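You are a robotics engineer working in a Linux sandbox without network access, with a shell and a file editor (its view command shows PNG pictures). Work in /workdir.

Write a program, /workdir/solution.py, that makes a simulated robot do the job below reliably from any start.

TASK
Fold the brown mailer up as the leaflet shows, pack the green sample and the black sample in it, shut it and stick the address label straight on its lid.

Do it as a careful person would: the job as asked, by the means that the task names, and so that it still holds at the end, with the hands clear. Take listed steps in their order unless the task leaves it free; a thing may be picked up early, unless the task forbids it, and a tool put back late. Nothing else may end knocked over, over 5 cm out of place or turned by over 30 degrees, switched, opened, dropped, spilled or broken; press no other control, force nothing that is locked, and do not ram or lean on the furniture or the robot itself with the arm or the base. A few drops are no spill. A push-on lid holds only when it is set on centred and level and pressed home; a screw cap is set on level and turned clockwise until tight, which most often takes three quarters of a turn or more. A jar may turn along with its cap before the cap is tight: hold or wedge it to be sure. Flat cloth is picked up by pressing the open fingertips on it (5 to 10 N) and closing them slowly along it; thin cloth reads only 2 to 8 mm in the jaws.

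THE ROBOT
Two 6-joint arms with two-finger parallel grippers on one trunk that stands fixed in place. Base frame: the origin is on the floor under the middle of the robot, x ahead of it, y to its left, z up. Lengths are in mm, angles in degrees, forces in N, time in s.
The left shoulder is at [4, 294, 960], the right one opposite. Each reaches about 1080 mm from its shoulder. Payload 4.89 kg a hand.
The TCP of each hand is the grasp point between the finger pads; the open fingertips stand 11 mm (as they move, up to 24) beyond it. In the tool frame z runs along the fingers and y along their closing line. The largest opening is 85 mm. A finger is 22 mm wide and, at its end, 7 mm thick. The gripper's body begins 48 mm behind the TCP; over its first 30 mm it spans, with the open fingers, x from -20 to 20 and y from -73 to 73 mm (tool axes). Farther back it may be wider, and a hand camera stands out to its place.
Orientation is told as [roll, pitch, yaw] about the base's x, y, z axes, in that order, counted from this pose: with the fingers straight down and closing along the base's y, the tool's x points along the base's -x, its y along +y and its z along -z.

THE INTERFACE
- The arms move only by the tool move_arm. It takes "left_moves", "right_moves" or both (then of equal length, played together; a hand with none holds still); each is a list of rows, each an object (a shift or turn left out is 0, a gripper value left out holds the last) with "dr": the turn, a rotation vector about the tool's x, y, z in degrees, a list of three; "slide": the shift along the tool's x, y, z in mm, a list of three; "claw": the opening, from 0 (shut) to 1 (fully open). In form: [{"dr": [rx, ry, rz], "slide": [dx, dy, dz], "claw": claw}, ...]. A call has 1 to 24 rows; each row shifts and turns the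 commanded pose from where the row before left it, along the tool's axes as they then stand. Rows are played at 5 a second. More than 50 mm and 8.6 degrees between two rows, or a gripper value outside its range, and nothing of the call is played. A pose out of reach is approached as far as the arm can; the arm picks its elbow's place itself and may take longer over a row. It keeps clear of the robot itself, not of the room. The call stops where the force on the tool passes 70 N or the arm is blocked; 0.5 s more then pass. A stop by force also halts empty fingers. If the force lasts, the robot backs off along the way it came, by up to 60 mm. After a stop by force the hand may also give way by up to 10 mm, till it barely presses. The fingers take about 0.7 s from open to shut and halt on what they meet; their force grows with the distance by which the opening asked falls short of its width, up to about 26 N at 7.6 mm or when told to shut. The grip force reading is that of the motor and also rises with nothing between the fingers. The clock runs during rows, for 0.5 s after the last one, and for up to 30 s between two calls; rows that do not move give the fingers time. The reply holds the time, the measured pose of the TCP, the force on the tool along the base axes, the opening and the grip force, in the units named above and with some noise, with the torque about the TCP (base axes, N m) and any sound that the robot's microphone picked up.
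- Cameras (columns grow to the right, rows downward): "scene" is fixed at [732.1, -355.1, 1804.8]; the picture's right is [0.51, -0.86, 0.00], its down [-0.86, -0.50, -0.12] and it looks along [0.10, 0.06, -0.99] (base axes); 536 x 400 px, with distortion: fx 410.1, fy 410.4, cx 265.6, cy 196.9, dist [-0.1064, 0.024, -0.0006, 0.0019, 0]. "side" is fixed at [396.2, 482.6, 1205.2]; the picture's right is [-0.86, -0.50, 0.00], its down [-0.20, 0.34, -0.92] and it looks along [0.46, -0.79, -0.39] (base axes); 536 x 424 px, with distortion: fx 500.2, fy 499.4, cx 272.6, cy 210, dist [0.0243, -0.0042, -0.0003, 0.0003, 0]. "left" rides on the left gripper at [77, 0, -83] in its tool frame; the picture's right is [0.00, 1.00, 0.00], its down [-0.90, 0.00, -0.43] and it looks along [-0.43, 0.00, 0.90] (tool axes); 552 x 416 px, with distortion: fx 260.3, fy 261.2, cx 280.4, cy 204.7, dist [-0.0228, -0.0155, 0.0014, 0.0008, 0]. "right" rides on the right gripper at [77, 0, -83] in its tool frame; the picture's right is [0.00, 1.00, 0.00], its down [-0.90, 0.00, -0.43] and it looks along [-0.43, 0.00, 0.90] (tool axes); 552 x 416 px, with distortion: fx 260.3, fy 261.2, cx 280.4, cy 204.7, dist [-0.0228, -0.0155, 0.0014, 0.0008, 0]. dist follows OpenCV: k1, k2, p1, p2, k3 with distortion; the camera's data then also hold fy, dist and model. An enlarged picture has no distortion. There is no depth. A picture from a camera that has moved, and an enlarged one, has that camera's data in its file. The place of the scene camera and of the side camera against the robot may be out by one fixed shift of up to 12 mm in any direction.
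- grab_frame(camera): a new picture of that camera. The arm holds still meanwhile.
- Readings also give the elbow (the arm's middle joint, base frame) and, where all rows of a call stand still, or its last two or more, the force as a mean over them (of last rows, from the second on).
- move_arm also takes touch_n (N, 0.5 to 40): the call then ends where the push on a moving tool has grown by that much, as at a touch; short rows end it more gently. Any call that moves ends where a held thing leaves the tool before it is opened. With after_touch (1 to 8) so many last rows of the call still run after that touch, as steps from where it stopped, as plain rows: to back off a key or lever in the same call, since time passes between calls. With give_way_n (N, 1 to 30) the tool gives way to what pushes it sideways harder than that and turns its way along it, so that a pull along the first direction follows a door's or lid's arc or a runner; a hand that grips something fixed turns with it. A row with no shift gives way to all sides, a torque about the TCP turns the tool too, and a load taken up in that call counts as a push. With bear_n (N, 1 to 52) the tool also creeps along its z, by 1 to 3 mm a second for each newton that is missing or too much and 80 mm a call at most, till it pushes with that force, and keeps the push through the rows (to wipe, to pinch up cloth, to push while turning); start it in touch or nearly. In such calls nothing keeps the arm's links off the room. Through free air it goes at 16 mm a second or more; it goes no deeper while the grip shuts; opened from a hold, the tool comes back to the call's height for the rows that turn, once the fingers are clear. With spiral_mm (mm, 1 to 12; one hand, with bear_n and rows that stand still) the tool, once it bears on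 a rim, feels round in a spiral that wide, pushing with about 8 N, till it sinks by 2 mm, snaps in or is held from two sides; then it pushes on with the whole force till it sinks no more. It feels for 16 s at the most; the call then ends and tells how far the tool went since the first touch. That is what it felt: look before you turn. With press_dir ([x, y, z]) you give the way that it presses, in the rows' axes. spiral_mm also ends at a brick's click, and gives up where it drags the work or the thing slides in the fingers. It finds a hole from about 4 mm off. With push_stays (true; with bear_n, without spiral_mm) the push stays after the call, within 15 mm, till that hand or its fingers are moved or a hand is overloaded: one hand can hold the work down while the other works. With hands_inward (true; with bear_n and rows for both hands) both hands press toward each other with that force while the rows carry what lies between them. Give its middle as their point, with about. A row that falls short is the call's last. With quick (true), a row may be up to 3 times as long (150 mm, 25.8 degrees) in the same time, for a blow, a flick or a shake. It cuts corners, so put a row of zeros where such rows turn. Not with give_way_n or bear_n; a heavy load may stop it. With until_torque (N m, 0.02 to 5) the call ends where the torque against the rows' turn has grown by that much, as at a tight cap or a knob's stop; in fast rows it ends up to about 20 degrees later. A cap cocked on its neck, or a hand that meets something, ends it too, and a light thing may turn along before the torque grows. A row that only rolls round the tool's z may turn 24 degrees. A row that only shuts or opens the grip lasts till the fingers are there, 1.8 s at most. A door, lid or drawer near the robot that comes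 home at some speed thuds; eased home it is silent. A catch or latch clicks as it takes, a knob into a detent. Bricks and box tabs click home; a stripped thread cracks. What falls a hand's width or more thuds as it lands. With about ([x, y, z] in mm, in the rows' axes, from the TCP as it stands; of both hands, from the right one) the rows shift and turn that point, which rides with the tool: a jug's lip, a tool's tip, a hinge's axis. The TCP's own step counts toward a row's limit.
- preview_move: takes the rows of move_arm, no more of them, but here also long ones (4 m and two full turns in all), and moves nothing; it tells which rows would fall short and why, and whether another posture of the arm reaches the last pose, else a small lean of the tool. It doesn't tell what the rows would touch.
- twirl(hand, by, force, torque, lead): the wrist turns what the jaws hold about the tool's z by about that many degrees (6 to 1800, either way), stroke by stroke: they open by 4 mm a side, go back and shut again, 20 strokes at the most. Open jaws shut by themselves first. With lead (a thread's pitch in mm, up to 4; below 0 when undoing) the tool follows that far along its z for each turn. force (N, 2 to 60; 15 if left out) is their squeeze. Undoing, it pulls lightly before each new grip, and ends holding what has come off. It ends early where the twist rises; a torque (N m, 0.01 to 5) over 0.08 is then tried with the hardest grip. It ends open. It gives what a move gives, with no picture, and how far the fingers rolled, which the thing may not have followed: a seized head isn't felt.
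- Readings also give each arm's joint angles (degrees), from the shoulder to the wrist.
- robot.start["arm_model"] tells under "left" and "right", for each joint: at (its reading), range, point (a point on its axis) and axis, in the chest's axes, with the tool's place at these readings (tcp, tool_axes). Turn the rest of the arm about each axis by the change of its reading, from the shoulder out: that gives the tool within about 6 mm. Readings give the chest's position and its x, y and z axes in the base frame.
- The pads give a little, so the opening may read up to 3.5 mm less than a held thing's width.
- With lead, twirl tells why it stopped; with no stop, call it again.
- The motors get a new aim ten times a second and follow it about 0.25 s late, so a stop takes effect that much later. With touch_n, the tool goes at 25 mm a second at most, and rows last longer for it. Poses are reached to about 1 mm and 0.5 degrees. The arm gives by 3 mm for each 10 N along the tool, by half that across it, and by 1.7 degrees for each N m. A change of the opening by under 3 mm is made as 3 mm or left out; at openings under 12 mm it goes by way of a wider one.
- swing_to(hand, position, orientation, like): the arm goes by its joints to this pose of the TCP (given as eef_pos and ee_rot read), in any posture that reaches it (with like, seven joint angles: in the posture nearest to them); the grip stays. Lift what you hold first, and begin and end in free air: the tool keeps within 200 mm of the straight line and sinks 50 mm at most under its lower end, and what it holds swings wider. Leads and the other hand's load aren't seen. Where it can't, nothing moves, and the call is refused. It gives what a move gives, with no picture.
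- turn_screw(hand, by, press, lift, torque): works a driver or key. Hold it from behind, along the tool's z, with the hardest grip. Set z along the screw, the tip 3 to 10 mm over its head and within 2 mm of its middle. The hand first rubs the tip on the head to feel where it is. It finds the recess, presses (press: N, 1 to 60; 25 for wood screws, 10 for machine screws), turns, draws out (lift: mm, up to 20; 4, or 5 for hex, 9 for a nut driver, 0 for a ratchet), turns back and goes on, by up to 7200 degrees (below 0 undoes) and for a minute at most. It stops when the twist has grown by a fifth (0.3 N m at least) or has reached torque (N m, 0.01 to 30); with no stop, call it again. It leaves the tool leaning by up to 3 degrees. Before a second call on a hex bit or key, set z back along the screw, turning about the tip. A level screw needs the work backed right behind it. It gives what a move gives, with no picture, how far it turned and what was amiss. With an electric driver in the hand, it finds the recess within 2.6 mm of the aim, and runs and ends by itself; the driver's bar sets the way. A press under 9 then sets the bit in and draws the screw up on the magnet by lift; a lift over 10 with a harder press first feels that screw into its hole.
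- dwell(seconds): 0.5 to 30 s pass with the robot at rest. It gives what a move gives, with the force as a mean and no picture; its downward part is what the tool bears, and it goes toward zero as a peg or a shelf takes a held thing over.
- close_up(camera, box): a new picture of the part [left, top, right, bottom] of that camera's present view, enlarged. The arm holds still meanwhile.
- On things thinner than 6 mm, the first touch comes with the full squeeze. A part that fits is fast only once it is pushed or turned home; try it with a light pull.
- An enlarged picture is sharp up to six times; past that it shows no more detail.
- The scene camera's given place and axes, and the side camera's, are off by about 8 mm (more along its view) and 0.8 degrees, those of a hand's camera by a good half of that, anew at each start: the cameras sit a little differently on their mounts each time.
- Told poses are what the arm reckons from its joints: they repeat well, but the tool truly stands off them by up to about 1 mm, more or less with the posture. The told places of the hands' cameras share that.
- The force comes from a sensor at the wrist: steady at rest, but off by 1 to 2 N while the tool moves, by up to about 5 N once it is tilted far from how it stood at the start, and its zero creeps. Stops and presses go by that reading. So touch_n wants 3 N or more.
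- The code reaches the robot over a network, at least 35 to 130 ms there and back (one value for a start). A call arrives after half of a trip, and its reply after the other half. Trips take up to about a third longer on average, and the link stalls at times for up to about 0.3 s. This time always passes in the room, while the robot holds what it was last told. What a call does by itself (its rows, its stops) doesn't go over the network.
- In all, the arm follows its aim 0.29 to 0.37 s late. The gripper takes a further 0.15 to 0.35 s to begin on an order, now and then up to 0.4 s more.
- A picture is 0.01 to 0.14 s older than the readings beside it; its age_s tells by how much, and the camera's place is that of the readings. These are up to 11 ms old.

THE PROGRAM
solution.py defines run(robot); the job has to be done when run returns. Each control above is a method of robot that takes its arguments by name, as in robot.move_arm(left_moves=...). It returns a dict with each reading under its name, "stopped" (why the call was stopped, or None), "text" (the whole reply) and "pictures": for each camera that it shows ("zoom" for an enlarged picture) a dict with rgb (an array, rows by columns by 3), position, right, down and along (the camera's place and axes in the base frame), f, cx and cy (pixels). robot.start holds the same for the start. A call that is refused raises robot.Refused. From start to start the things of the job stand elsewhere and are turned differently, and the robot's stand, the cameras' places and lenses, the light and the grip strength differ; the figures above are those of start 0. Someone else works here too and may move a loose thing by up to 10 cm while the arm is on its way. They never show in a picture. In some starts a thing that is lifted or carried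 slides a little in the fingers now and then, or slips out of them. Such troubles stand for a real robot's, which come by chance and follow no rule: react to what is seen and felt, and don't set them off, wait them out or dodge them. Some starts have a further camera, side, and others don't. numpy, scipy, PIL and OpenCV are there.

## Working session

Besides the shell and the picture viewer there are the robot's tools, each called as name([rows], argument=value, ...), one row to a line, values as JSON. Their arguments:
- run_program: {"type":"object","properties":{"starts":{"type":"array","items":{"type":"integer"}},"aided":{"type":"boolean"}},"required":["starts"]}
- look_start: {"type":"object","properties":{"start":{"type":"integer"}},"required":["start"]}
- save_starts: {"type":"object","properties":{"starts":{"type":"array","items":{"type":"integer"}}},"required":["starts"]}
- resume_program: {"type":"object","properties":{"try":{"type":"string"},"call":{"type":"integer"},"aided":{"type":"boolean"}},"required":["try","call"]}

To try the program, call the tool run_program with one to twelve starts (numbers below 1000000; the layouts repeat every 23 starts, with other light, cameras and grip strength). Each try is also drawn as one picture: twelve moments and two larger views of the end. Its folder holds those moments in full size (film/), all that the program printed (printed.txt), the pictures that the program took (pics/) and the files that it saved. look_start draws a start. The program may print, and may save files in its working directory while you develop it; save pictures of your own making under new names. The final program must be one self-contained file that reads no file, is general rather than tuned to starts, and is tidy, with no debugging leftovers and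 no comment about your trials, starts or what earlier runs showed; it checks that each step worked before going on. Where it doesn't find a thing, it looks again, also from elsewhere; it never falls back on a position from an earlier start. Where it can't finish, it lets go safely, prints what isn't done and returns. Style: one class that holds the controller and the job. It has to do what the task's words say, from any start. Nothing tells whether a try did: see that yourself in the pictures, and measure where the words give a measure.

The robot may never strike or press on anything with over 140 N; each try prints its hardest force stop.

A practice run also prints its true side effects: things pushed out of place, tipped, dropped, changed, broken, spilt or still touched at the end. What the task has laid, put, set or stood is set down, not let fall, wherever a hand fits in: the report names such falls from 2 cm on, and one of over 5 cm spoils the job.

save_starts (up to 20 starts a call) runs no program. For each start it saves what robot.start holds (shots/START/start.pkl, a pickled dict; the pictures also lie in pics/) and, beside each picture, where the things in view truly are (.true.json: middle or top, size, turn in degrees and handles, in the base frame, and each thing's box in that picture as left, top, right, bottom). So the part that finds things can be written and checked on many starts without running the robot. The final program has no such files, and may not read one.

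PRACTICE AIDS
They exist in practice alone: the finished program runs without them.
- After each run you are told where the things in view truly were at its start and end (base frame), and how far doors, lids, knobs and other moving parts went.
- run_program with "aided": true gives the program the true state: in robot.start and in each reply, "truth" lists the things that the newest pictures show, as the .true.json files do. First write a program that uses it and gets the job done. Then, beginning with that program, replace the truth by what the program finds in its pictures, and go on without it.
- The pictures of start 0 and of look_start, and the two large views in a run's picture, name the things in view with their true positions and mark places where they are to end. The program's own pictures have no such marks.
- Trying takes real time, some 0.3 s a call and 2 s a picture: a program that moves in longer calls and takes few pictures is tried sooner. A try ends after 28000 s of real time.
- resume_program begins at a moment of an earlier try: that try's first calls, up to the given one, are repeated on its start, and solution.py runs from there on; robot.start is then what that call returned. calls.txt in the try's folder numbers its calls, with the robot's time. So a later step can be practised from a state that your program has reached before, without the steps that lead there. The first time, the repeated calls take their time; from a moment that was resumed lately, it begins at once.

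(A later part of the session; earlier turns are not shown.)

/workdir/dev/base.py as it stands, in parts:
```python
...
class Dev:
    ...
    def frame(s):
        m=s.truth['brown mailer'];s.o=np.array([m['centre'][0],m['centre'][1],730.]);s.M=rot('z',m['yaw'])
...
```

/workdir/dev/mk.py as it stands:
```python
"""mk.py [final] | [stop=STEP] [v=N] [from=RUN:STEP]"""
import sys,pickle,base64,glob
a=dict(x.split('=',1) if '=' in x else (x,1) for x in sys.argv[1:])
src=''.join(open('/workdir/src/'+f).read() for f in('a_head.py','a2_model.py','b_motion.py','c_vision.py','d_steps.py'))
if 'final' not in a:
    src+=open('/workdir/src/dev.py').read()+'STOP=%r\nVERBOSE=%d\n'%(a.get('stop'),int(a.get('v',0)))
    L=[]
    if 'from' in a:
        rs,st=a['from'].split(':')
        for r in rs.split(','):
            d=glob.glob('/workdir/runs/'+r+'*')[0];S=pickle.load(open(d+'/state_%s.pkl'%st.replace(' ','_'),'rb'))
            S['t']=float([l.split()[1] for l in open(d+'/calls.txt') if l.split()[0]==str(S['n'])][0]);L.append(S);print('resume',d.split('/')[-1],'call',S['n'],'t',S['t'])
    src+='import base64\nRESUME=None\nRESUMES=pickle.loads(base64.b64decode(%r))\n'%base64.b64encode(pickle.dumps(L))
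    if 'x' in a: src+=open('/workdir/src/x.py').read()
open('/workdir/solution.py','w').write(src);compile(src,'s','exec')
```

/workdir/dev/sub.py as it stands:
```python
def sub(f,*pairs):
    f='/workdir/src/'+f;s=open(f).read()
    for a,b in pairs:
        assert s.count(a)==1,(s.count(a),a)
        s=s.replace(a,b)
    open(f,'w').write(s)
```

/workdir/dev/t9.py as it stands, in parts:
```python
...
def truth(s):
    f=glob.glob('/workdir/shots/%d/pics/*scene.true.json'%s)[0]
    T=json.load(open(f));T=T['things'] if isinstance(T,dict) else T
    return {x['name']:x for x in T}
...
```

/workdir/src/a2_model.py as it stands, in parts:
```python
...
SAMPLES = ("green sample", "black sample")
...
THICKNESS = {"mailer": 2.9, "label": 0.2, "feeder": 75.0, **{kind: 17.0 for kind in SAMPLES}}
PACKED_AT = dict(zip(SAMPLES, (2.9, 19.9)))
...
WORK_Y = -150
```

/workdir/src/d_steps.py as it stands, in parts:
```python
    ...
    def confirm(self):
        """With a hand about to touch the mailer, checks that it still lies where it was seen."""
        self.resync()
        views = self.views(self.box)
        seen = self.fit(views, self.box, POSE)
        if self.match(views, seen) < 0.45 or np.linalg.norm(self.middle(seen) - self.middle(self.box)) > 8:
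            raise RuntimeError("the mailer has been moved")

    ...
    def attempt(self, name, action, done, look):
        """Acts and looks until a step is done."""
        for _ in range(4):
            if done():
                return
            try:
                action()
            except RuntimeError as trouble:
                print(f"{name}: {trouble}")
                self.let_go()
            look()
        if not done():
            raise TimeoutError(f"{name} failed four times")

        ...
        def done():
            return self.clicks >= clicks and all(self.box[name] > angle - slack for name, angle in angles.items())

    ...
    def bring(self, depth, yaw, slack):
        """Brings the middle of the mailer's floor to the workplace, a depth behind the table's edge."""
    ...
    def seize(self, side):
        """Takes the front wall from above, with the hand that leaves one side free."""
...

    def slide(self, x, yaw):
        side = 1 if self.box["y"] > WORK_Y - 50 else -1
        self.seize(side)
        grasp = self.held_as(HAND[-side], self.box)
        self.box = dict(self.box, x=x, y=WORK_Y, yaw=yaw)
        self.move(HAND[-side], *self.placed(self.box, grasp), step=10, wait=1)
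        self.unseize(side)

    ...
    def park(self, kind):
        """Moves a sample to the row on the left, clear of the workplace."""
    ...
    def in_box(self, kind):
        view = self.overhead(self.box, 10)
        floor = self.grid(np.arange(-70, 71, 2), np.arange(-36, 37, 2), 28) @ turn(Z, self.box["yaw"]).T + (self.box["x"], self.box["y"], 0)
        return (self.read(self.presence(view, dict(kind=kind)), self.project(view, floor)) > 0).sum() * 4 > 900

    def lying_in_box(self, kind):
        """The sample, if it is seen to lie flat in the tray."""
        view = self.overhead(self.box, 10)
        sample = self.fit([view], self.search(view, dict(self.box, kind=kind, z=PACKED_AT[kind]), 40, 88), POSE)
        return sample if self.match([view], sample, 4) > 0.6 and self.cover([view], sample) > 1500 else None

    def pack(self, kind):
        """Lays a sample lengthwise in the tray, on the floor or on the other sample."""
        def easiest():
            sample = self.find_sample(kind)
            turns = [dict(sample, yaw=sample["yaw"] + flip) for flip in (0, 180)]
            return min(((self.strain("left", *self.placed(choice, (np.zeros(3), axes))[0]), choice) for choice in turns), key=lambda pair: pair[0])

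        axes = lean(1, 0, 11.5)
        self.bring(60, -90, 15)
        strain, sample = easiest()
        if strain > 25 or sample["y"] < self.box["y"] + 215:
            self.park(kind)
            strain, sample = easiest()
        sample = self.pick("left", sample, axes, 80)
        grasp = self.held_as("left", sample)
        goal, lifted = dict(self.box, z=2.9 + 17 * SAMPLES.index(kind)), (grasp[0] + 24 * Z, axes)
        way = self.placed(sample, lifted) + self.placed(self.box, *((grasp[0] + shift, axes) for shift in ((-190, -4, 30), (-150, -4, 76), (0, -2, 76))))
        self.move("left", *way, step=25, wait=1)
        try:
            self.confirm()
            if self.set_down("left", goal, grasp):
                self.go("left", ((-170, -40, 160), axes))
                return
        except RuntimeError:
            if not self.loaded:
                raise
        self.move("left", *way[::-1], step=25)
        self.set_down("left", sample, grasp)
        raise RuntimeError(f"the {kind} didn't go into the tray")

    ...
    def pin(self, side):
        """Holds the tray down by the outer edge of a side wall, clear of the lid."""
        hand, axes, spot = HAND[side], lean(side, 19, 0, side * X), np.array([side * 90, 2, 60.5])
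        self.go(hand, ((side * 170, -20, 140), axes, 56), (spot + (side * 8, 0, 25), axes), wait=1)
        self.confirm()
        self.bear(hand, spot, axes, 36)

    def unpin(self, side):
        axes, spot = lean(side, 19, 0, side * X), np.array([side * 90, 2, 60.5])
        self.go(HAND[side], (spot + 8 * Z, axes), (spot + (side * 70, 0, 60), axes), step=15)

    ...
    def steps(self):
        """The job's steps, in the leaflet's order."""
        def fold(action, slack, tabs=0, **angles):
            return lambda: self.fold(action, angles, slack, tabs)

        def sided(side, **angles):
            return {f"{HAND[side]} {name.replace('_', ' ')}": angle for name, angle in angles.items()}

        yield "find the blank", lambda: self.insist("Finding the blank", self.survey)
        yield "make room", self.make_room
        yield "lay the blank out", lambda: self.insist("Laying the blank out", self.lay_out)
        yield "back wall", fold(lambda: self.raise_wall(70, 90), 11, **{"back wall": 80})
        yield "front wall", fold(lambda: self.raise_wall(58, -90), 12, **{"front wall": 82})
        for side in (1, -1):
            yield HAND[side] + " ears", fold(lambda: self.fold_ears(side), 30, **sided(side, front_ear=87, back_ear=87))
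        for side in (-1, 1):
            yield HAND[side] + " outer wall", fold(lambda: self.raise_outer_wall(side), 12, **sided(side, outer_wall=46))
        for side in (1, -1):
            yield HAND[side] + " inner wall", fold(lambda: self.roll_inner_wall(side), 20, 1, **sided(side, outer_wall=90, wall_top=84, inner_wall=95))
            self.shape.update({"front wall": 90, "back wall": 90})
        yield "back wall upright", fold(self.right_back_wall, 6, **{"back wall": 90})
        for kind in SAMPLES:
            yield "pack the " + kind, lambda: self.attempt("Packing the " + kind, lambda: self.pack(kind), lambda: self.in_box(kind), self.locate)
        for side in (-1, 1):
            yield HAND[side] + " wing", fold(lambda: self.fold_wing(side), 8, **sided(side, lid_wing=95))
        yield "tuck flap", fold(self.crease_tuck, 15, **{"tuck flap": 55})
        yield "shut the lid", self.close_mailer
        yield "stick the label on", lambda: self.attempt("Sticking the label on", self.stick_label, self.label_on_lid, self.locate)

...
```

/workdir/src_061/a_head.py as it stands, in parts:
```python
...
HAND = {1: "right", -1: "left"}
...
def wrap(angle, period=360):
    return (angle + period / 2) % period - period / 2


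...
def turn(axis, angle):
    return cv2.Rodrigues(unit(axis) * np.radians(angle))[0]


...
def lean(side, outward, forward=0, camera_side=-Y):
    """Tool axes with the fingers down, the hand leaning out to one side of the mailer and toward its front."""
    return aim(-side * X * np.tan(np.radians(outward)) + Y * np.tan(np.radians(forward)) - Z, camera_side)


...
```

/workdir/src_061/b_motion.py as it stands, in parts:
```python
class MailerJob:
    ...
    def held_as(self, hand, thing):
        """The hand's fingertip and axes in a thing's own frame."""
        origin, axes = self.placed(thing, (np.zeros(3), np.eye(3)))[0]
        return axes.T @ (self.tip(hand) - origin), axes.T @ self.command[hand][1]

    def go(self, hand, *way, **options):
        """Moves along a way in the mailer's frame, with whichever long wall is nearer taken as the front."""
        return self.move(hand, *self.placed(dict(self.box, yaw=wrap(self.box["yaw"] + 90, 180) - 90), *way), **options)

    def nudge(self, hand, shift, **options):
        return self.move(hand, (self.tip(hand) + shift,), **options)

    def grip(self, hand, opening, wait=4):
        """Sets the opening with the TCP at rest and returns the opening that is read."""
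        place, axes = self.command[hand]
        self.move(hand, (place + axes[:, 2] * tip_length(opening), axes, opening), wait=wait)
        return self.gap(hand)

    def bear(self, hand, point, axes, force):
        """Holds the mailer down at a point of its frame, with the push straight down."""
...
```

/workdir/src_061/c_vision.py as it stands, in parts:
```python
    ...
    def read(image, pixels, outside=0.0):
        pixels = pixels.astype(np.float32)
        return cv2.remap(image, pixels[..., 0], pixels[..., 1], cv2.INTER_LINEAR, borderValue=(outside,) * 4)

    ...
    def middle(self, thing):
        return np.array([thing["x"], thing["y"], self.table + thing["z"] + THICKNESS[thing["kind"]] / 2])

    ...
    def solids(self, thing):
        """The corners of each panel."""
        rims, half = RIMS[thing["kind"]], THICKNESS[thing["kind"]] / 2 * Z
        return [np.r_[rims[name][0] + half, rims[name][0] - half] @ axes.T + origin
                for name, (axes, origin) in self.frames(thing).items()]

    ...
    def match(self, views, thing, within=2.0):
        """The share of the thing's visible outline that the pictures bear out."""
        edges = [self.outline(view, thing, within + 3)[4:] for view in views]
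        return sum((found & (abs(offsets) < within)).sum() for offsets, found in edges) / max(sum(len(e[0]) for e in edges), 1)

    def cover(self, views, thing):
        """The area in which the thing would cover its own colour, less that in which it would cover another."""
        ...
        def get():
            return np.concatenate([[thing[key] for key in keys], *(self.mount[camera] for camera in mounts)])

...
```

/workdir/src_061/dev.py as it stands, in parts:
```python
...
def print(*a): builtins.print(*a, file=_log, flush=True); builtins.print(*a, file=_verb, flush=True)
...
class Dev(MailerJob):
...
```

```bash
cd /workdir && python3 - <<'E'
exec(open('dev/sub.py').read())
sub('d_steps.py',
('''        """The sample, if it is seen to lie flat in the tray."""
''','''        """A sample that is seen lying in the tray, with its corners in the mailer's frame."""
'''),
('''        return sample if self.match([view], sample, 4) > 0.6 and self.cover([view], sample) > 1500 else None

''','''        if self.match([view], sample, 4) < 0.45 or self.cover([view], sample) < 2000:
            return None, None
        return sample, (self.solids(sample)[0] - self.middle(self.box)) @ turn(Z, self.box["yaw"])

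    def packed(self, kind):
        """Whether a sample lies clear of where the lid's wings and its tuck flap come down."""
        sample, corners = self.lying_in_box(kind)
        return sample and abs(corners[:, 0]).max() < 60 and corners[:, 1].min() > -34

    def straighten(self, kind):
        """Tips a sample that has slipped into the tray off the side wall, or else drags it to the middle by its top."""
        sample, corners = self.lying_in_box(kind)
        axes, top = lean(1, 0, 11.5), PACKED_AT[kind] + THICKNESS[kind]
        self.pin(1)
        if not sample or corners[:, 0].min() < -77:
            self.go("left", ((-160, -30, 170), axes, 0), ((-130, -5, 68), axes))
            self.go("left", ((-62, -5, 68), axes), ((-62, -5, top + 3), axes), step=6, touch_n=15)
        else:
            spot, skew = corners.mean(0) * (1, 1, 0) + top * Z, turn(Z, np.clip(wrap(sample["yaw"] - self.box["yaw"], 180), -20, 20))
            self.go("left", ((-160, -30, 170), axes, 46), (spot + 80 * Z, skew @ axes), (spot + 45 * Z, skew @ axes))
            self.go("left", (spot - 4 * Z, skew @ axes), step=5, touch_n=4)
            self.nudge("left", -3 * Z, wait=1)
            self.go("left", ((np.clip(spot[0], -8, 8), 3, self.held_as("left", self.box)[0][2]), axes), step=3, wait=2)
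        self.nudge("left", -110 * self.command["left"][1][:, 2], step=25)
        self.unpin(1)

'''),
('''        self.bring(60, -90, 15)
        strain, sample = easiest()''','''        self.bring(60, -90, 15)
        if self.in_box(kind):
            return self.straighten(kind)
        strain, sample = easiest()'''),
('''z=2.9 + 17 * SAMPLES.index(kind))''','''z=PACKED_AT[kind])'''),
('''lambda: self.pack(kind), lambda: self.in_box(kind), self.locate)''','''lambda: self.pack(kind), lambda: self.packed(kind), self.locate)'''),
('''        for _ in range(4):
            if done():''','''        for _ in range(5):
            if done():'''),
('failed four times','failed five times'))
E
cat > src/x.py <<'E'
DROPS = {'green sample': (-36, -9, 5), 'black sample': (-62, -2, 0)}
_mv = Dev.move
def move(s, hand, *way, **o):
    if s.loaded and len(way) == 4 and getattr(s, 'now', None) in DROPS:
        u, v, tw = DROPS.pop(s.now)
        last = way[-1][0] + turn(Z, s.box['yaw']) @ (u, v + 2, 0)
        _mv(s, hand, *way[:3], (last, turn(Z, tw) @ way[-1][1]), **o)
        s.loaded = None; s.grip(hand, 85); s.nudge(hand, 60 * Z)
        raise RuntimeError('forced drop')
    return _mv(s, hand, *way, **o)
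Dev.move = move
_pk = Dev.pack
def pack(s, kind):
    s.now = kind; return _pk(s, kind)
Dev.pack = pack
_ly = Dev.lying_in_box
def lying(s, kind):
    r = _ly(s, kind); t = s.truth.get(kind); m = s.truth['brown mailer']
    print('  #%d lying' % s.n, kind, r[0] and (r[1].mean(0)[:2], round(wrap(r[0]['yaw'] - s.box['yaw'], 180))), 'm%.2f' % s.last_match, '| true', turn(Z, -m['yaw']) @ (np.array(t['centre']) - m['centre']), 'yaw', round(wrap(t['yaw'] - m['yaw'], 180)), 'tilt', t.get('tilt'))
    return r
Dev.lying_in_box = lying
E
python3 dev/mk.py stop="left wing" x
```

```text
(no output)
```

```bash
cd /workdir && python3 - <<'E'
s=open('src/x.py').read()
s=s.replace("DROPS = {'green sample': (-36, -9, 5), 'black sample': (-62, -2, 0)}","""DROPS = {}
SETS = {731: ((-30, -9, 5), (-62, -2, 0)), 756: ((-68, 0, 0), (-30, -10, 0)), 736: ((-92, 0, 0), (-48, 0, 0)), 763: ((-48, -3, 0), (-108, 0, 0))}
_in = Dev.__init__
def init(s, robot):
    _in(s, robot); x = s.truth['brown mailer']['centre'][0]
    DROPS.update(zip(SAMPLES, SETS[min(SETS, key=lambda k: abs(k - x))]))
Dev.__init__ = init""")
open('src/x.py','w').write(s)
E
python3 dev/mk.py stop="left wing" x
```

```text
(no output)
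```

run_program(starts=[69,71,72,75], aided=true)

```text
start 69: the program ran to its end; ended at 685 s after 451 calls; force stops 0; side effects: none; picture: runs/063_start69/film.png
truly, at the start (base frame, mm): brown mailer middle [731.0, -270.0, 731.0], turned -95.0 degrees; green sample middle [933.0, 70.0, 738.0], turned 49.0 degrees; brown mailer inside top [735.0, -270.0, 733.0], turned -95.0 degrees; black sample middle [907.0, -84.0, 738.0], turned -73.0 degrees; address label middle [939.0, -631.0, 806.0], turned -89.0 degrees; brown mailer right inner wall middle [715.0, -447.0, 731.0], turned to -0.0 degrees (shut 90.0, open 0.0); brown mailer right wall top middle [718.0, -415.0, 731.0], turned to -0.0 degrees (shut 90.0, open 0.0); brown mailer right front ear middle [653.0, -361.0, 731.0], turned to -0.0 degrees (shut 90.0, open 0.0); brown mailer right outer wall middle [721.0, -383.0, 731.0], turned to -0.0 degrees (shut 90.0, open 0.0); brown mailer right back ear middle [791.0, -373.0, 731.0], turned to 0.0 degrees (shut 90.0, open 0.0); brown mailer left inner wall middle [747.0, -93.0, 731.0], turned to -0.0 degrees (shut 90.0, open 0.0); brown mailer left front ear middle [671.0, -167.0, 731.0], turned to -0.0 degrees (shut 90.0, open 0.0); brown mailer front wall middle [661.0, -264.0, 731.0], turned to -0.0 degrees (shut 90.0, open 0.0); brown mailer left wall top middle [744.0, -125.0, 731.0], turned to -0.0 degrees (shut 90.0, open 0.0); brown mailer left outer wall middle [741.0, -158.0, 731.0], turned to -0.0 degrees (shut 90.0, open 0.0); brown mailer right lid wing middle [862.0, -375.0, 731.0], turned to 0.0 degrees (shut 90.0, open 0.0)
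truly, at the end (base frame, mm): brown mailer middle [686.0, -128.0, 731.0], turned -88.0 degrees; green sample middle [686.0, -96.0, 741.0], turned -85.0 degrees; brown mailer inside top [690.0, -128.0, 733.0], turned -88.0 degrees; black sample middle [909.0, 108.0, 738.0], turned 0.0 degrees; address label middle [939.0, -631.0, 806.0], turned -89.0 degrees; brown mailer left lid wing middle [716.0, -34.0, 828.0], turned to 0.1 degrees (shut 90.0, open 0.0); brown mailer left wall top middle [684.0, -48.0, 791.0], turned to 90.2 degrees (shut 90.0, open 0.0); brown mailer left front ear middle [660.0, -48.0, 759.0], turned to 89.3 degrees (shut 90.0, open 0.0); brown mailer tuck flap middle [704.0, -127.0, 893.0], turned to 0.5 degrees (shut 90.0, open 0.0); brown mailer left outer wall middle [683.0, -44.0, 761.0], turned to 89.5 degrees (shut 90.0, open 0.0); brown mailer left inner wall middle [684.0, -51.0, 762.0], turned to 89.1 degrees (shut 90.0, open 0.0); brown mailer right lid wing middle [718.0, -220.0, 828.0], turned to 9.1 degrees (shut 90.0, open 0.0); brown mailer right wall top middle [688.0, -208.0, 790.0], turned to 93.6 degrees (shut 90.0, open 0.0); brown mailer right front ear middle [664.0, -209.0, 759.0], turned to 89.3 degrees (shut 90.0, open 0.0); brown mailer left back ear middle [708.0, -47.0, 759.0], turned to 89.3 degrees (shut 90.0, open 0.0); brown mailer right outer wall middle [688.0, -211.0, 761.0], turned to 89.5 degrees (shut 90.0, open 0.0)
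truly, parts that move: brown mailer right inner wall turns from 90 (shut) to 0 (open) degrees: -0 at the start, -0 to 109.9 on the way, 85.7 at the end; brown mailer right wall top turns from 90 (shut) to 0 (open) degrees: -0 at the start, -0 to 100.1 on the way, 93.6 at the end; brown mailer right front ear turns from 90 (shut) to 0 (open) degrees: -0 at the start, -19.2 to 156.9 on the way, 89.3 at the end; brown mailer right outer wall turns from 90 (shut) to 0 (open) degrees: -0 at the start, -0.2 to 91.2 on the way, 89.5 at the end; brown mailer right back ear turns from 90 (shut) to 0 (open) degrees: 0 at the start, -15.8 to 154.8 on the way, 89.3 at the end; brown mailer left inner wall turns from 90 (shut) to 0 (open) degrees: -0 at the start, -0.2 to 109.3 on the way, 89.1 at the end; brown mailer left front ear turns from 90 (shut) to 0 (open) degrees: -0 at the start, -19.2 to 153.8 on the way, 89.3 at the end; brown mailer front wall turns from 90 (shut) to 0 (open) degrees: -0 at the start, -0 to 145.2 on the way, 90 at the end

start 71: the program ran to its end; ended at 690 s after 443 calls; force stops 0; side effects: none; picture: runs/063_start71/film.png
truly, at the start (base frame, mm): brown mailer middle [756.0, -356.0, 731.0], turned 138.0 degrees; green sample middle [716.0, -15.0, 738.0], turned 151.0 degrees; brown mailer inside top [753.0, -359.0, 733.0], turned 138.0 degrees; black sample middle [745.0, -147.0, 738.0], turned 175.0 degrees; address label middle [672.0, -696.0, 806.0], turned -67.0 degrees; brown mailer right lid wing middle [593.0, -396.0, 731.0], turned to 0.0 degrees (shut 90.0, open 0.0); brown mailer tuck flap middle [617.0, -508.0, 731.0], turned to -0.0 degrees (shut 90.0, open 0.0); brown mailer right back ear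 middle [637.0, -341.0, 731.0], turned to 0.0 degrees (shut 90.0, open 0.0); brown mailer lid middle [661.0, -460.0, 731.0], turned to -0.0 degrees (shut 90.0, open 0.0); brown mailer right inner wall middle [625.0, -236.0, 731.0], turned to -0.0 degrees (shut 90.0, open 0.0); brown mailer right wall top middle [648.0, -258.0, 731.0], turned to -0.0 degrees (shut 90.0, open 0.0); brown mailer back wall middle [708.0, -409.0, 731.0], turned to -0.0 degrees (shut 90.0, open 0.0); brown mailer right front ear middle [730.0, -239.0, 731.0], turned to -0.0 degrees (shut 90.0, open 0.0); brown mailer right outer wall middle [672.0, -280.0, 731.0], turned to -0.0 degrees (shut 90.0, open 0.0); brown mailer left lid wing middle [730.0, -522.0, 731.0], turned to 0.0 degrees (shut 90.0, open 0.0)
truly, at the end (base frame, mm): brown mailer middle [665.0, -149.0, 731.0], turned -82.0 degrees; green sample middle [666.0, -153.0, 741.0], turned -84.0 degrees; brown mailer inside top [669.0, -149.0, 733.0], turned -82.0 degrees; black sample middle [663.0, -144.0, 758.0], turned 99.0 degrees; address label middle [672.0, -696.0, 806.0], turned -67.0 degrees; brown mailer left lid wing middle [693.0, -52.0, 829.0], turned to 6.6 degrees (shut 90.0, open 0.0); brown mailer left wall top middle [654.0, -70.0, 790.0], turned to 92.8 degrees (shut 90.0, open 0.0); brown mailer left front ear middle [631.0, -73.0, 759.0], turned to 89.3 degrees (shut 90.0, open 0.0); brown mailer right wall top middle [676.0, -229.0, 791.0], turned to 88.5 degrees (shut 90.0, open 0.0); brown mailer left outer wall middle [653.0, -67.0, 761.0], turned to 89.5 degrees (shut 90.0, open 0.0); brown mailer right front ear middle [653.0, -232.0, 759.0], turned to 89.3 degrees (shut 90.0, open 0.0); brown mailer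 left inner wall middle [654.0, -74.0, 762.0], turned to 86.5 degrees (shut 90.0, open 0.0); brown mailer right lid wing middle [722.0, -235.0, 829.0], turned to -1.3 degrees (shut 90.0, open 0.0); brown mailer right outer wall middle [677.0, -232.0, 761.0], turned to 89.5 degrees (shut 90.0, open 0.0); brown mailer left back ear middle [678.0, -67.0, 759.0], turned to 89.3 degrees (shut 90.0, open 0.0); brown mailer right inner wall middle [676.0, -225.0, 762.0], turned to 90.8 degrees (shut 90.0, open 0.0)
truly, parts that move: brown mailer right lid wing turns from 90 (shut) to 0 (open) degrees: 0 at the start, -6.9 to 8.8 on the way, -1.3 at the end; brown mailer tuck flap turns from 90 (shut) to 0 (open) degrees: -0 at the start, -1.6 to 1.3 on the way, 0.5 at the end; brown mailer right back ear turns from 90 (shut) to 0 (open) degrees: 0 at the start, -15.9 to 152.1 on the way, 89.3 at the end; brown mailer lid turns from 90 (shut) to 0 (open) degrees: -0 at the start, -3.4 to 9.8 on the way, -1.3 at the end; brown mailer right inner wall turns from 90 (shut) to 0 (open) degrees: -0 at the start, -0 to 108.5 on the way, 90.8 at the end; brown mailer right wall top turns from 90 (shut) to 0 (open) degrees: -0 at the start, -0 to 99.9 on the way, 88.5 at the end; brown mailer back wall turns from 90 (shut) to 0 (open) degrees: -0 at the start, -0.3 to 143.5 on the way, 89.1 at the end; brown mailer right front ear turns from 90 (shut) to 0 (open) degrees: -0 at the start, -16.2 to 160.1 on the way, 89.3 at the end

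start 72: the program ran to its end; ended at 751 s after 488 calls; force stops 0; side effects: none; picture: runs/063_start72/film.png
truly, at the start (base frame, mm): brown mailer middle [736.0, -434.0, 731.0], turned -88.0 degrees; green sample middle [653.0, -154.0, 738.0], turned 96.0 degrees; brown mailer inside top [740.0, -434.0, 733.0], turned -88.0 degrees; black sample middle [792.0, -169.0, 738.0], turned 9.0 degrees; address label middle [792.0, -656.0, 806.0], turned -122.0 degrees; brown mailer right front ear middle [670.0, -534.0, 731.0], turned to -0.0 degrees (shut 90.0, open 0.0); brown mailer front wall middle [665.0, -437.0, 731.0], turned to 0.0 degrees (shut 90.0, open 0.0); brown mailer left inner wall middle [730.0, -257.0, 731.0], turned to -0.0 degrees (shut 90.0, open 0.0); brown mailer right wall top middle [741.0, -580.0, 731.0], turned to -0.0 degrees (shut 90.0, open 0.0); brown mailer right outer wall middle [740.0, -547.0, 731.0], turned to -0.0 degrees (shut 90.0, open 0.0); brown mailer right inner wall middle [742.0, -612.0, 731.0], turned to -0.0 degrees (shut 90.0, open 0.0); brown mailer left wall top middle [731.0, -289.0, 731.0], turned to -0.0 degrees (shut 90.0, open 0.0); brown mailer left front ear middle [663.0, -339.0, 731.0], turned to -0.0 degrees (shut 90.0, open 0.0); brown mailer left outer wall middle [732.0, -322.0, 731.0], turned to -0.0 degrees (shut 90.0, open 0.0)
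truly, at the end (base frame, mm): brown mailer middle [666.0, -152.0, 731.0], turned -82.0 degrees; green sample middle [668.0, -154.0, 741.0], turned 98.0 degrees; brown mailer inside top [670.0, -151.0, 733.0], turned -82.0 degrees; black sample middle [666.0, -143.0, 758.0], turned -82.0 degrees; address label middle [792.0, -656.0, 806.0], turned -122.0 degrees; brown mailer left lid wing middle [695.0, -54.0, 829.0], turned to 6.2 degrees (shut 90.0, open 0.0); brown mailer left wall top middle [656.0, -72.0, 790.0], turned to 92.0 degrees (shut 90.0, open 0.0); brown mailer left front ear middle [633.0, -75.0, 759.0], turned to 89.3 degrees (shut 90.0, open 0.0); brown mailer right wall top middle [677.0, -231.0, 790.0], turned to 90.9 degrees (shut 90.0, open 0.0); brown mailer right front ear middle [654.0, -234.0, 759.0], turned to 89.3 degrees (shut 90.0, open 0.0); brown mailer left outer wall middle [655.0, -69.0, 761.0], turned to 89.5 degrees (shut 90.0, open 0.0); brown mailer right lid wing middle [722.0, -238.0, 829.0], turned to -1.3 degrees (shut 90.0, open 0.0); brown mailer left inner wall middle [656.0, -76.0, 762.0], turned to 87.3 degrees (shut 90.0, open 0.0); brown mailer right outer wall middle [677.0, -234.0, 761.0], turned to 89.5 degrees (shut 90.0, open 0.0); brown mailer right inner wall middle [677.0, -227.0, 762.0], turned to 88.4 degrees (shut 90.0, open 0.0); brown mailer left back ear middle [680.0, -69.0, 759.0], turned to 89.3 degrees (shut 90.0, open 0.0)
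truly, parts that move: brown mailer right front ear turns from 90 (shut) to 0 (open) degrees: -0 at the start, -17.6 to 157.9 on the way, 89.3 at the end; brown mailer front wall turns from 90 (shut) to 0 (open) degrees: 0 at the start, 0 to 144.5 on the way, 90.9 at the end; brown mailer left inner wall turns from 90 (shut) to 0 (open) degrees: -0 at the start, -0 to 109.3 on the way, 87.3 at the end; brown mailer right wall top turns from 90 (shut) to 0 (open) degrees: -0 at the start, -0 to 99.9 on the way, 90.9 at the end; brown mailer right outer wall turns from 90 (shut) to 0 (open) degrees: -0 at the start, -0.2 to 91 on the way, 89.5 at the end; brown mailer right inner wall turns from 90 (shut) to 0 (open) degrees: -0 at the start, -0 to 110 on the way, 88.4 at the end; brown mailer left wall top turns from 90 (shut) to 0 (open) degrees: -0 at the start, -0 to 99.4 on the way, 92 at the end; brown mailer left front ear turns from 90 (shut) to 0 (open) degrees: -0 at the start, -17.6 to 156.5 on the way, 89.3 at the end

start 75: the program ran to its end; ended at 798 s after 580 calls; force stops 0; side effects: none; picture: runs/063_start75/film.png
truly, at the start (base frame, mm): brown mailer middle [763.0, -319.0, 731.0], turned 1.0 degrees; green sample middle [685.0, -26.0, 738.0], turned 8.0 degrees; brown mailer inside top [763.0, -315.0, 733.0], turned 1.0 degrees; black sample middle [801.0, 6.0, 738.0], turned -56.0 degrees; address label middle [827.0, -690.0, 806.0], turned -67.0 degrees; brown mailer left inner wall middle [585.0, -322.0, 731.0], turned to -0.0 degrees (shut 90.0, open 0.0); brown mailer left wall top middle [617.0, -322.0, 731.0], turned to -0.0 degrees (shut 90.0, open 0.0); brown mailer left front ear middle [666.0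, -390.0, 731.0], turned to -0.0 degrees (shut 90.0, open 0.0); brown mailer tuck flap middle [758.0, -113.0, 731.0], turned to -0.0 degrees (shut 90.0, open 0.0); brown mailer left outer wall middle [650.0, -321.0, 731.0], turned to -0.0 degrees (shut 90.0, open 0.0); brown mailer left lid wing middle [667.0, -181.0, 731.0], turned to 0.0 degrees (shut 90.0, open 0.0); brown mailer left back ear middle [664.0, -251.0, 731.0], turned to 0.0 degrees (shut 90.0, open 0.0); brown mailer lid middle [760.0, -178.0, 731.0], turned to -0.0 degrees (shut 90.0, open 0.0); brown mailer front wall middle [764.0, -389.0, 731.0], turned to 0.0 degrees (shut 90.0, open 0.0)
truly, at the end (base frame, mm): brown mailer middle [656.0, -151.0, 731.0], turned -90.0 degrees; green sample middle [654.0, -144.0, 741.0], turned -90.0 degrees; brown mailer inside top [660.0, -151.0, 733.0], turned -90.0 degrees; black sample middle [657.0, -41.0, 768.0], turned -90.0 degrees; address label middle [827.0, -690.0, 806.0], turned -67.0 degrees; brown mailer right wall top middle [656.0, -231.0, 790.0], turned to 92.1 degrees (shut 90.0, open 0.0); brown mailer right lid wing middle [700.0, -244.0, 829.0], turned to -0.3 degrees (shut 90.0, open 0.0); brown mailer left lid wing middle [700.0, -58.0, 829.0], turned to 0.0 degrees (shut 90.0, open 0.0); brown mailer left wall top middle [657.0, -71.0, 790.0], turned to 94.4 degrees (shut 90.0, open 0.0); brown mailer right front ear middle [633.0, -231.0, 759.0], turned to 89.3 degrees (shut 90.0, open 0.0); brown mailer left front ear middle [633.0, -71.0, 759.0], turned to 89.3 degrees (shut 90.0, open 0.0); brown mailer right outer wall middle [656.0, -235.0, 761.0], turned to 89.5 degrees (shut 90.0, open 0.0); brown mailer left outer wall middle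 [657.0, -67.0, 761.0], turned to 89.5 degrees (shut 90.0, open 0.0); brown mailer right inner wall middle [656.0, -227.0, 762.0], turned to 87.2 degrees (shut 90.0, open 0.0); brown mailer left inner wall middle [657.0, -75.0, 761.0], turned to 84.9 degrees (shut 90.0, open 0.0); brown mailer right back ear middle [680.0, -231.0, 759.0], turned to 89.3 degrees (shut 90.0, open 0.0)
truly, parts that move: brown mailer left inner wall turns from 90 (shut) to 0 (open) degrees: -0 at the start, -0 to 100 on the way, 84.9 at the end; brown mailer left wall top turns from 90 (shut) to 0 (open) degrees: -0 at the start, -0 to 99.4 on the way, 94.4 at the end; brown mailer left front ear turns from 90 (shut) to 0 (open) degrees: -0 at the start, -17.9 to 157.9 on the way, 89.3 at the end; brown mailer tuck flap turns from 90 (shut) to 0 (open) degrees: -0 at the start, -0.2 to 1.3 on the way, 1 at the end; brown mailer left outer wall turns from 90 (shut) to 0 (open) degrees: -0 at the start, -0.2 to 90.4 on the way, 89.5 at the end; brown mailer left lid wing turns from 90 (shut) to 0 (open) degrees: 0 at the start, 0 to 0 on the way, 0 at the end; brown mailer left back ear turns from 90 (shut) to 0 (open) degrees: 0 at the start, -16 to 152.7 on the way, 89.3 at the end; brown mailer lid turns from 90 (shut) to 0 (open) degrees: -0 at the start, -2.7 to 9.7 on the way, -1.3 at the end
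```

```bash
cd /workdir && for d in runs/063*; do echo "## $d"; grep -h "RFE=\|LFE=" $d/log.txt | head -2 | sed 's/.*BW=[0-9/]*//' | tr '\n' '|'; echo; sed -n '/pack the green/,$p' $d/log.txt | grep -v "pick left\|FW=.*xxxx" | sed 's/ err(.*//; s/the commanded.*//' | cut -c1-135 | head -24; done
```

```text
## runs/063_start69
 LFE=-0/-7| RFE=88/88 RBE=87/86|
== #330 t535 pack the green sample
  #331 lying green sample None m0.00 | true [-256.   96.    7.] yaw 89 tilt 0
Packing the green sample: forced drop
  #351 t564 locate d65 y-150 yaw-90.4
  #352 lying green sample (array([-34.2, -10. ]), -1) m0.71 | true [-33. -13.  10.] yaw 0 tilt 0
  #354 lying green sample (array([-34.1, -10. ]), -1) m0.71 | true [-33. -13.  10.] yaw 0 tilt 0
Packing the green sample: the fingers found nothing to hold down
  #368 t583 locate d80 y-146 yaw-79.1
  #369 lying green sample (array([-33.5,   3.4]), 3) m1.00 | true [-31.2   2.   10. ] yaw 3 tilt 0
  #382 t601 locate d59 y-150 yaw-90.2
  #384 lying green sample (array([-33.4,   3. ]), 3) m1.00 | true [-31.   3.  10.] yaw 3 tilt 0
  #388 confirm FAILED m0.77
Packing the green sample: the mailer has been moved
  #396 t616 locate d56 y-146 yaw-77.0
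  #397 lying green sample (array([-34.5,   4.5]), 2) m1.00 | true [-32.1   3.3  10. ] yaw 2 tilt 0
  #410 t633 locate d59 y-150 yaw-89.8
  #412 lying green sample (array([-33.7,   4.3]), 2) m0.67 | true [-32.   4.  10.] yaw 2 tilt 0
  #416 confirm FAILED m0.79
Packing the green sample: the mailer has been moved
  #424 t648 locate d48 y-132 yaw-82.3
  #425 lying green sample (array([-33.9,   3. ]), 3) m0.69 | true [-32.    2.5  10. ] yaw 3 tilt 0
  #427 lying green sample (array([-33.9,   3. ]), 3) m0.69 | true [-32.    2.5  10. ] yaw 3 tilt 0
    #439 text: stopped in row 11 (right hand): the held thing left the tool; 
  #447 t681 locate d37 y-127 yaw-88.7
## runs/063_start71
 RFE=86/89 RBE=88/85| LFE=87/86 LBE=90/86|
== #345 t554 pack the green sample
  #346 lying green sample None m0.00 | true [-259.   98.    7.] yaw -90 tilt 0
Packing the green sample: forced drop
  #366 t582 locate d63 y-150 yaw-90.1
  #367 lying green sample None m0.21 | true [-49.   0.  42.] yaw -11 tilt 90
  #369 lying green sample None m0.21 | true [-49.   0.  42.] yaw -11 tilt 90
  #384 t610 locate d71 y-148 yaw-81.2
  #385 lying green sample (array([ 0.9, -0.3]), 1) m1.00 | true [ 2.1  0.7 10. ] yaw -2 tilt 180
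== #385 t610 pack the black sample
  #386 lying black sample None m0.12 | true [-218.9  229.1    7. ] yaw 80 tilt 0
  #399 t628 locate d60 y-151 yaw-90.0
Packing the black sample: forced drop
  #419 t656 locate d60 y-151 yaw-90.0
  #420 lying black sample (array([-30.9,  -8.9]), -2) m0.94 | true [-29. -10.  27.] yaw 0 tilt 0
  #422 lying black sample (array([-30.9,  -8.8]), -2) m0.94 | true [-29. -10.  27.] yaw 0 tilt 0
    #432 text: stopped in row 2 (right hand): the held thing left the tool; 
    #437 text: stopped in row 4 (right hand): the held thing left the tool; 
  #442 t690 locate d68 y-151 yaw-82.0
  #443 lying black sample (array([-6.1, -2.3]), 0) m1.00 | true [-5.2 -1.3 27. ] yaw 1 tilt 0
The mailer is folded, packed, shut and labelled.
## runs/063_start72
 RFE=87/88 RBE=88/85| LFE=88/87 LBE=89/85|
== #350 t562 pack the green sample
  #351 lying green sample None m0.00 | true [-258.7   94.5    7. ] yaw -89 tilt 0
Packing the green sample: forced drop
  #371 t589 locate d62 y-150 yaw-91.1
  #372 lying green sample None m0.00 | true [-154.     0.3    7. ] yaw 0 tilt 180
  #410 t643 locate d62 y-150 yaw-91.1
  #411 lying green sample (array([-0.3,  0.5]), -2) m1.00 | true [-1.  1. 10.] yaw 0 tilt 180
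== #411 t643 pack the black sample
  #412 lying black sample None m0.06 | true [-262.5  195.4    7. ] yaw -89 tilt 0
Packing the black sample: forced drop
  #432 t672 locate d62 y-150 yaw-91.1
  #433 lying black sample (array([-46.4,   2.6]), -8) m0.75 | true [-45.   -1.8  49. ] yaw 2 tilt 35
  #435 lying black sample (array([-46.5,   2.7]), -8) m0.77 | true [-45.   -1.8  49. ] yaw 2 tilt 35
    #445 text: stopped in row 5 (right hand): the held thing left the tool; 
  #452 t700 locate d65 y-138 yaw-79.4
  #453 lying black sample (array([-29.3,  -2.7]), 0) m1.00 | true [-29.8  -1.3  27. ] yaw 0 tilt 0
  #466 t716 locate d60 y-150 yaw-89.9
  #468 lying black sample (array([-29.8,  -2.7]), 0) m1.00 | true [-30.  -3.  27.] yaw 1 tilt 0
    #482 text: stopped in row 4 (right hand): the held thing left the tool; 
  #487 t750 locate d68 y-152 yaw-82.6
  #488 lying black sample (array([-8.5,  0.5]), 1) m0.92 | true [-8.9  1.3 27. ] yaw 0 tilt 0
The mailer is folded, packed, shut and labelled.
## runs/063_start75
 RFE=87/87 RBE=90/85| LFE=87/88 LBE=90/85|
== #363 t546 pack the green sample
  #364 lying green sample None m0.00 | true [-255.  202.    7.] yaw 89 tilt 0
Packing the green sample: forced drop
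  #384 t573 locate d61 y-149 yaw-90.2
  #385 lying green sample (array([-49.2,   0.7]), -7) m0.77 | true [-43.  -3.  37.] yaw -1 tilt 46
  #387 lying green sample (array([-48.8,   0.7]), -7) m0.77 | true [-43.  -3.  37.] yaw -1 tilt 46
    #397 text: stopped in row 4 (right hand): the held thing left the tool; 
  #404 t600 locate d65 y-137 yaw-81.7
  #405 lying green sample (array([-33.6,  -3.5]), 1) m1.00 | true [-31.8  -3.6  10. ] yaw 2 tilt 0
  #418 t616 locate d60 y-151 yaw-89.9
  #420 lying green sample (array([-33.8,  -3.6]), 2) m1.00 | true [-32.  -4.  10.] yaw 1 tilt 0
    #430 text: stopped in row 6 (right hand): the held thing left the tool; 
  #439 t648 locate d65 y-149 yaw-80.7
  #440 lying green sample (array([-32.9,  -4. ]), 2) m1.00 | true [-31.2  -5.2  10. ] yaw 2 tilt 0
  #453 t664 locate d60 y-151 yaw-90.0
  #455 lying green sample (array([-33. ,  -4.5]), 2) m1.00 | true [-31.  -5.  10.] yaw 2 tilt 0
  #473 t694 locate d68 y-148 yaw-80.8
  #474 lying green sample (array([-7.7, -2.8]), 2) m1.00 | true [-6.6 -3.  10. ] yaw 0 tilt 0
== #474 t694 pack the black sample
  #475 lying black sample None m0.04 | true [-239.1  133.     7. ] yaw 77 tilt 0
  #488 t712 locate d59 y-152 yaw-90.1
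Packing the black sample: forced drop
  #508 t737 locate d59 y-152 yaw-90.1
  #509 lying black sample None m0.06 | true [-110.    1.   37.] yaw 0 tilt 56
```

```bash
cd /workdir && python3 - <<'E'
exec(open('dev/sub.py').read())
sub('d_steps.py',
('''        axes, top = lean(1, 0, 11.5), PACKED_AT[kind] + THICKNESS[kind]
        self.pin(1)
''','''        axes, holder, top = lean(1, 0, 11.5), lean(1, 32, 16), PACKED_AT[kind] + THICKNESS[kind]
        self.go("right", ((170, -50, 150), holder, 0), ((90, -18, 85), holder), wait=1)
        self.confirm()
        self.bear("right", np.array([78, -12, 60]), holder, 24)
'''),
('''[:, 2], step=25)
        self.unpin(1)
''','''[:, 2], step=25)
        self.go("right", ((78, -12, 70), holder), ((170, -50, 150), holder), step=15)
'''),
('''    def slide(self, x, yaw):
        side = 1 if self.box["y"] > WORK_Y - 50 else -1
        self.seize(side)
        grasp = self.held_as(HAND[-side], self.box)
        self.box = dict(self.box, x=x, y=WORK_Y, yaw=yaw)
''','''    def slide(self, x, yaw, y=WORK_Y):
        side = 1 if min(self.box["y"], y) > WORK_Y - 50 else -1
        self.seize(side)
        grasp = self.held_as(HAND[-side], self.box)
        self.box = dict(self.box, x=x, y=y, yaw=yaw)
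'''),
('''        strain, sample = easiest()
        if strain > 25''','''        try:
            strain, sample = easiest()
        except RuntimeError:
            self.slide(self.edge + 60, -90, WORK_Y - 80)  # If it has slipped and leans on the tray, this lays it flat.
            return self.park(kind)
        if strain > 25'''))
E
python3 dev/mk.py stop="left wing" x
```

```text
(no output)
```

run_program(starts=[69,75], aided=true)

```text
start 69: the program ran to its end; ended at 691 s after 447 calls; force stops 0; side effects: none; picture: runs/064_start69/film.png
truly, at the start (base frame, mm): brown mailer middle [731.0, -270.0, 731.0], turned -95.0 degrees; green sample middle [933.0, 70.0, 738.0], turned 49.0 degrees; brown mailer inside top [735.0, -270.0, 733.0], turned -95.0 degrees; black sample middle [907.0, -84.0, 738.0], turned -73.0 degrees; address label middle [939.0, -631.0, 806.0], turned -89.0 degrees; brown mailer right inner wall middle [715.0, -447.0, 731.0], turned to -0.0 degrees (shut 90.0, open 0.0); brown mailer right wall top middle [718.0, -415.0, 731.0], turned to -0.0 degrees (shut 90.0, open 0.0); brown mailer right front ear middle [653.0, -361.0, 731.0], turned to -0.0 degrees (shut 90.0, open 0.0); brown mailer right outer wall middle [721.0, -383.0, 731.0], turned to -0.0 degrees (shut 90.0, open 0.0); brown mailer right back ear middle [791.0, -373.0, 731.0], turned to 0.0 degrees (shut 90.0, open 0.0); brown mailer left inner wall middle [747.0, -93.0, 731.0], turned to -0.0 degrees (shut 90.0, open 0.0); brown mailer left front ear middle [671.0, -167.0, 731.0], turned to -0.0 degrees (shut 90.0, open 0.0); brown mailer front wall middle [661.0, -264.0, 731.0], turned to -0.0 degrees (shut 90.0, open 0.0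); brown mailer left wall top middle [744.0, -125.0, 731.0], turned to -0.0 degrees (shut 90.0, open 0.0); brown mailer left outer wall middle [741.0, -158.0, 731.0], turned to -0.0 degrees (shut 90.0, open 0.0); brown mailer right lid wing middle [862.0, -375.0, 731.0], turned to 0.0 degrees (shut 90.0, open 0.0)
truly, at the end (base frame, mm): brown mailer middle [713.0, -151.0, 732.0], turned -90.0 degrees; green sample middle [713.0, -142.0, 742.0], turned -90.0 degrees; brown mailer inside top [717.0, -151.0, 733.0], turned -90.0 degrees; black sample middle [716.0, -144.0, 758.0], turned 90.0 degrees; address label middle [939.0, -631.0, 806.0], turned -89.0 degrees; brown mailer right wall top middle [713.0, -231.0, 790.0], turned to 95.1 degrees (shut 90.0, open 0.0); brown mailer left wall top middle [713.0, -71.0, 790.0], turned to 93.2 degrees (shut 90.0, open 0.0); brown mailer right front ear middle [689.0, -231.0, 759.0], turned to 89.3 degrees (shut 90.0, open 0.0); brown mailer right lid wing middle [752.0, -244.0, 829.0], turned to 5.3 degrees (shut 90.0, open 0.0); brown mailer left front ear middle [689.0, -71.0, 759.0], turned to 89.3 degrees (shut 90.0, open 0.0); brown mailer left lid wing middle [751.0, -58.0, 829.0], turned to 8.0 degrees (shut 90.0, open 0.0); brown mailer right outer wall middle [713.0, -234.0, 761.0], turned to 89.5 degrees (shut 90.0, open 0.0); brown mailer left outer wall middle [712.0, -67.0, 761.0], turned to 89.5 degrees (shut 90.0, open 0.0); brown mailer right inner wall middle [713.0, -227.0, 761.0], turned to 84.2 degrees (shut 90.0, open 0.0); brown mailer left inner wall middle [713.0, -74.0, 761.0], turned to 86.1 degrees (shut 90.0, open 0.0); brown mailer right back ear middle [737.0, -231.0, 759.0], turned to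 89.3 degrees (shut 90.0, open 0.0)
truly, parts that move: brown mailer right inner wall turns from 90 (shut) to 0 (open) degrees: -0 at the start, -0 to 99.2 on the way, 84.2 at the end; brown mailer right wall top turns from 90 (shut) to 0 (open) degrees: -0 at the start, -0 to 100.1 on the way, 95.1 at the end; brown mailer right front ear turns from 90 (shut) to 0 (open) degrees: -0 at the start, -20.3 to 158.2 on the way, 89.3 at the end; brown mailer right outer wall turns from 90 (shut) to 0 (open) degrees: -0 at the start, -0.2 to 91.9 on the way, 89.5 at the end; brown mailer right back ear turns from 90 (shut) to 0 (open) degrees: 0 at the start, -14.6 to 155.4 on the way, 89.3 at the end; brown mailer left inner wall turns from 90 (shut) to 0 (open) degrees: -0 at the start, -0.1 to 109.2 on the way, 86.1 at the end; brown mailer left front ear turns from 90 (shut) to 0 (open) degrees: -0 at the start, -20.3 to 159 on the way, 89.3 at the end; brown mailer front wall turns from 90 (shut) to 0 (open) degrees: -0 at the start, -0 to 145.6 on the way, 90 at the end

start 75: the program ran to its end; ended at 711 s after 490 calls; force stops 0; side effects: none; picture: runs/064_start75/film.png
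truly, at the start (base frame, mm): brown mailer middle [763.0, -319.0, 731.0], turned 1.0 degrees; green sample middle [685.0, -26.0, 738.0], turned 8.0 degrees; brown mailer inside top [763.0, -315.0, 733.0], turned 1.0 degrees; black sample middle [801.0, 6.0, 738.0], turned -56.0 degrees; address label middle [827.0, -690.0, 806.0], turned -67.0 degrees; brown mailer left inner wall middle [585.0, -322.0, 731.0], turned to -0.0 degrees (shut 90.0, open 0.0); brown mailer left wall top middle [617.0, -322.0, 731.0], turned to -0.0 degrees (shut 90.0, open 0.0); brown mailer left front ear middle [666.0, -390.0, 731.0], turned to -0.0 degrees (shut 90.0, open 0.0); brown mailer tuck flap middle [758.0, -113.0, 731.0], turned to -0.0 degrees (shut 90.0, open 0.0); brown mailer left outer wall middle [650.0, -321.0, 731.0], turned to -0.0 degrees (shut 90.0, open 0.0); brown mailer left lid wing middle [667.0, -181.0, 731.0], turned to 0.0 degrees (shut 90.0, open 0.0); brown mailer left back ear middle [664.0, -251.0, 731.0], turned to 0.0 degrees (shut 90.0, open 0.0); brown mailer lid middle [760.0, -178.0, 731.0], turned to -0.0 degrees (shut 90.0, open 0.0); brown mailer front wall middle [764.0, -389.0, 731.0], turned to 0.0 degrees (shut 90.0, open 0.0)
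truly, at the end (base frame, mm): brown mailer middle [658.0, -151.0, 731.0], turned -90.0 degrees; green sample middle [661.0, -144.0, 741.0], turned -91.0 degrees; brown mailer inside top [662.0, -151.0, 733.0], turned -90.0 degrees; black sample middle [658.0, -151.0, 758.0], turned 90.0 degrees; address label middle [827.0, -690.0, 806.0], turned -67.0 degrees; brown mailer right lid wing middle [698.0, -244.0, 829.0], turned to 5.5 degrees (shut 90.0, open 0.0); brown mailer right wall top middle [658.0, -232.0, 790.0], turned to 94.7 degrees (shut 90.0, open 0.0); brown mailer left lid wing middle [701.0, -59.0, 829.0], turned to 0.0 degrees (shut 90.0, open 0.0); brown mailer left wall top middle [659.0, -71.0, 790.0], turned to 93.7 degrees (shut 90.0, open 0.0); brown mailer right front ear middle [634.0, -231.0, 759.0], turned to 89.3 degrees (shut 90.0, open 0.0); brown mailer left front ear middle [635.0, -71.0, 759.0], turned to 89.3 degrees (shut 90.0, open 0.0); brown mailer right outer wall middle [658.0, -235.0, 761.0], turned to 89.5 degrees (shut 90.0, open 0.0); brown mailer left outer wall middle [659.0, -68.0, 761.0], turned to 89.5 degrees (shut 90.0, open 0.0); brown mailer right inner wall middle [658.0, -228.0, 761.0], turned to 84.6 degrees (shut 90.0, open 0.0); brown mailer left inner wall middle [659.0, -75.0, 761.0], turned to 85.6 degrees (shut 90.0, open 0.0); brown mailer tuck flap middle [700.0, -152.0, 896.0], turned to 1.0 degrees (shut 90.0, open 0.0)
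truly, parts that move: brown mailer left inner wall turns from 90 (shut) to 0 (open) degrees: -0 at the start, -0 to 108.6 on the way, 85.6 at the end; brown mailer left wall top turns from 90 (shut) to 0 (open) degrees: -0 at the start, -0 to 99.3 on the way, 93.7 at the end; brown mailer left front ear turns from 90 (shut) to 0 (open) degrees: -0 at the start, -20.2 to 157.6 on the way, 89.3 at the end; brown mailer tuck flap turns from 90 (shut) to 0 (open) degrees: -0 at the start, -0.6 to 1.4 on the way, 1 at the end; brown mailer left outer wall turns from 90 (shut) to 0 (open) degrees: -0 at the start, -0.2 to 90.4 on the way, 89.5 at the end; brown mailer left lid wing turns from 90 (shut) to 0 (open) degrees: 0 at the start, 0 to 0 on the way, 0 at the end; brown mailer left back ear turns from 90 (shut) to 0 (open) degrees: 0 at the start, -20 to 154.8 on the way, 89.3 at the end; brown mailer lid turns from 90 (shut) to 0 (open) degrees: -0 at the start, -0 to 9.8 on the way, 0.3 at the end
```

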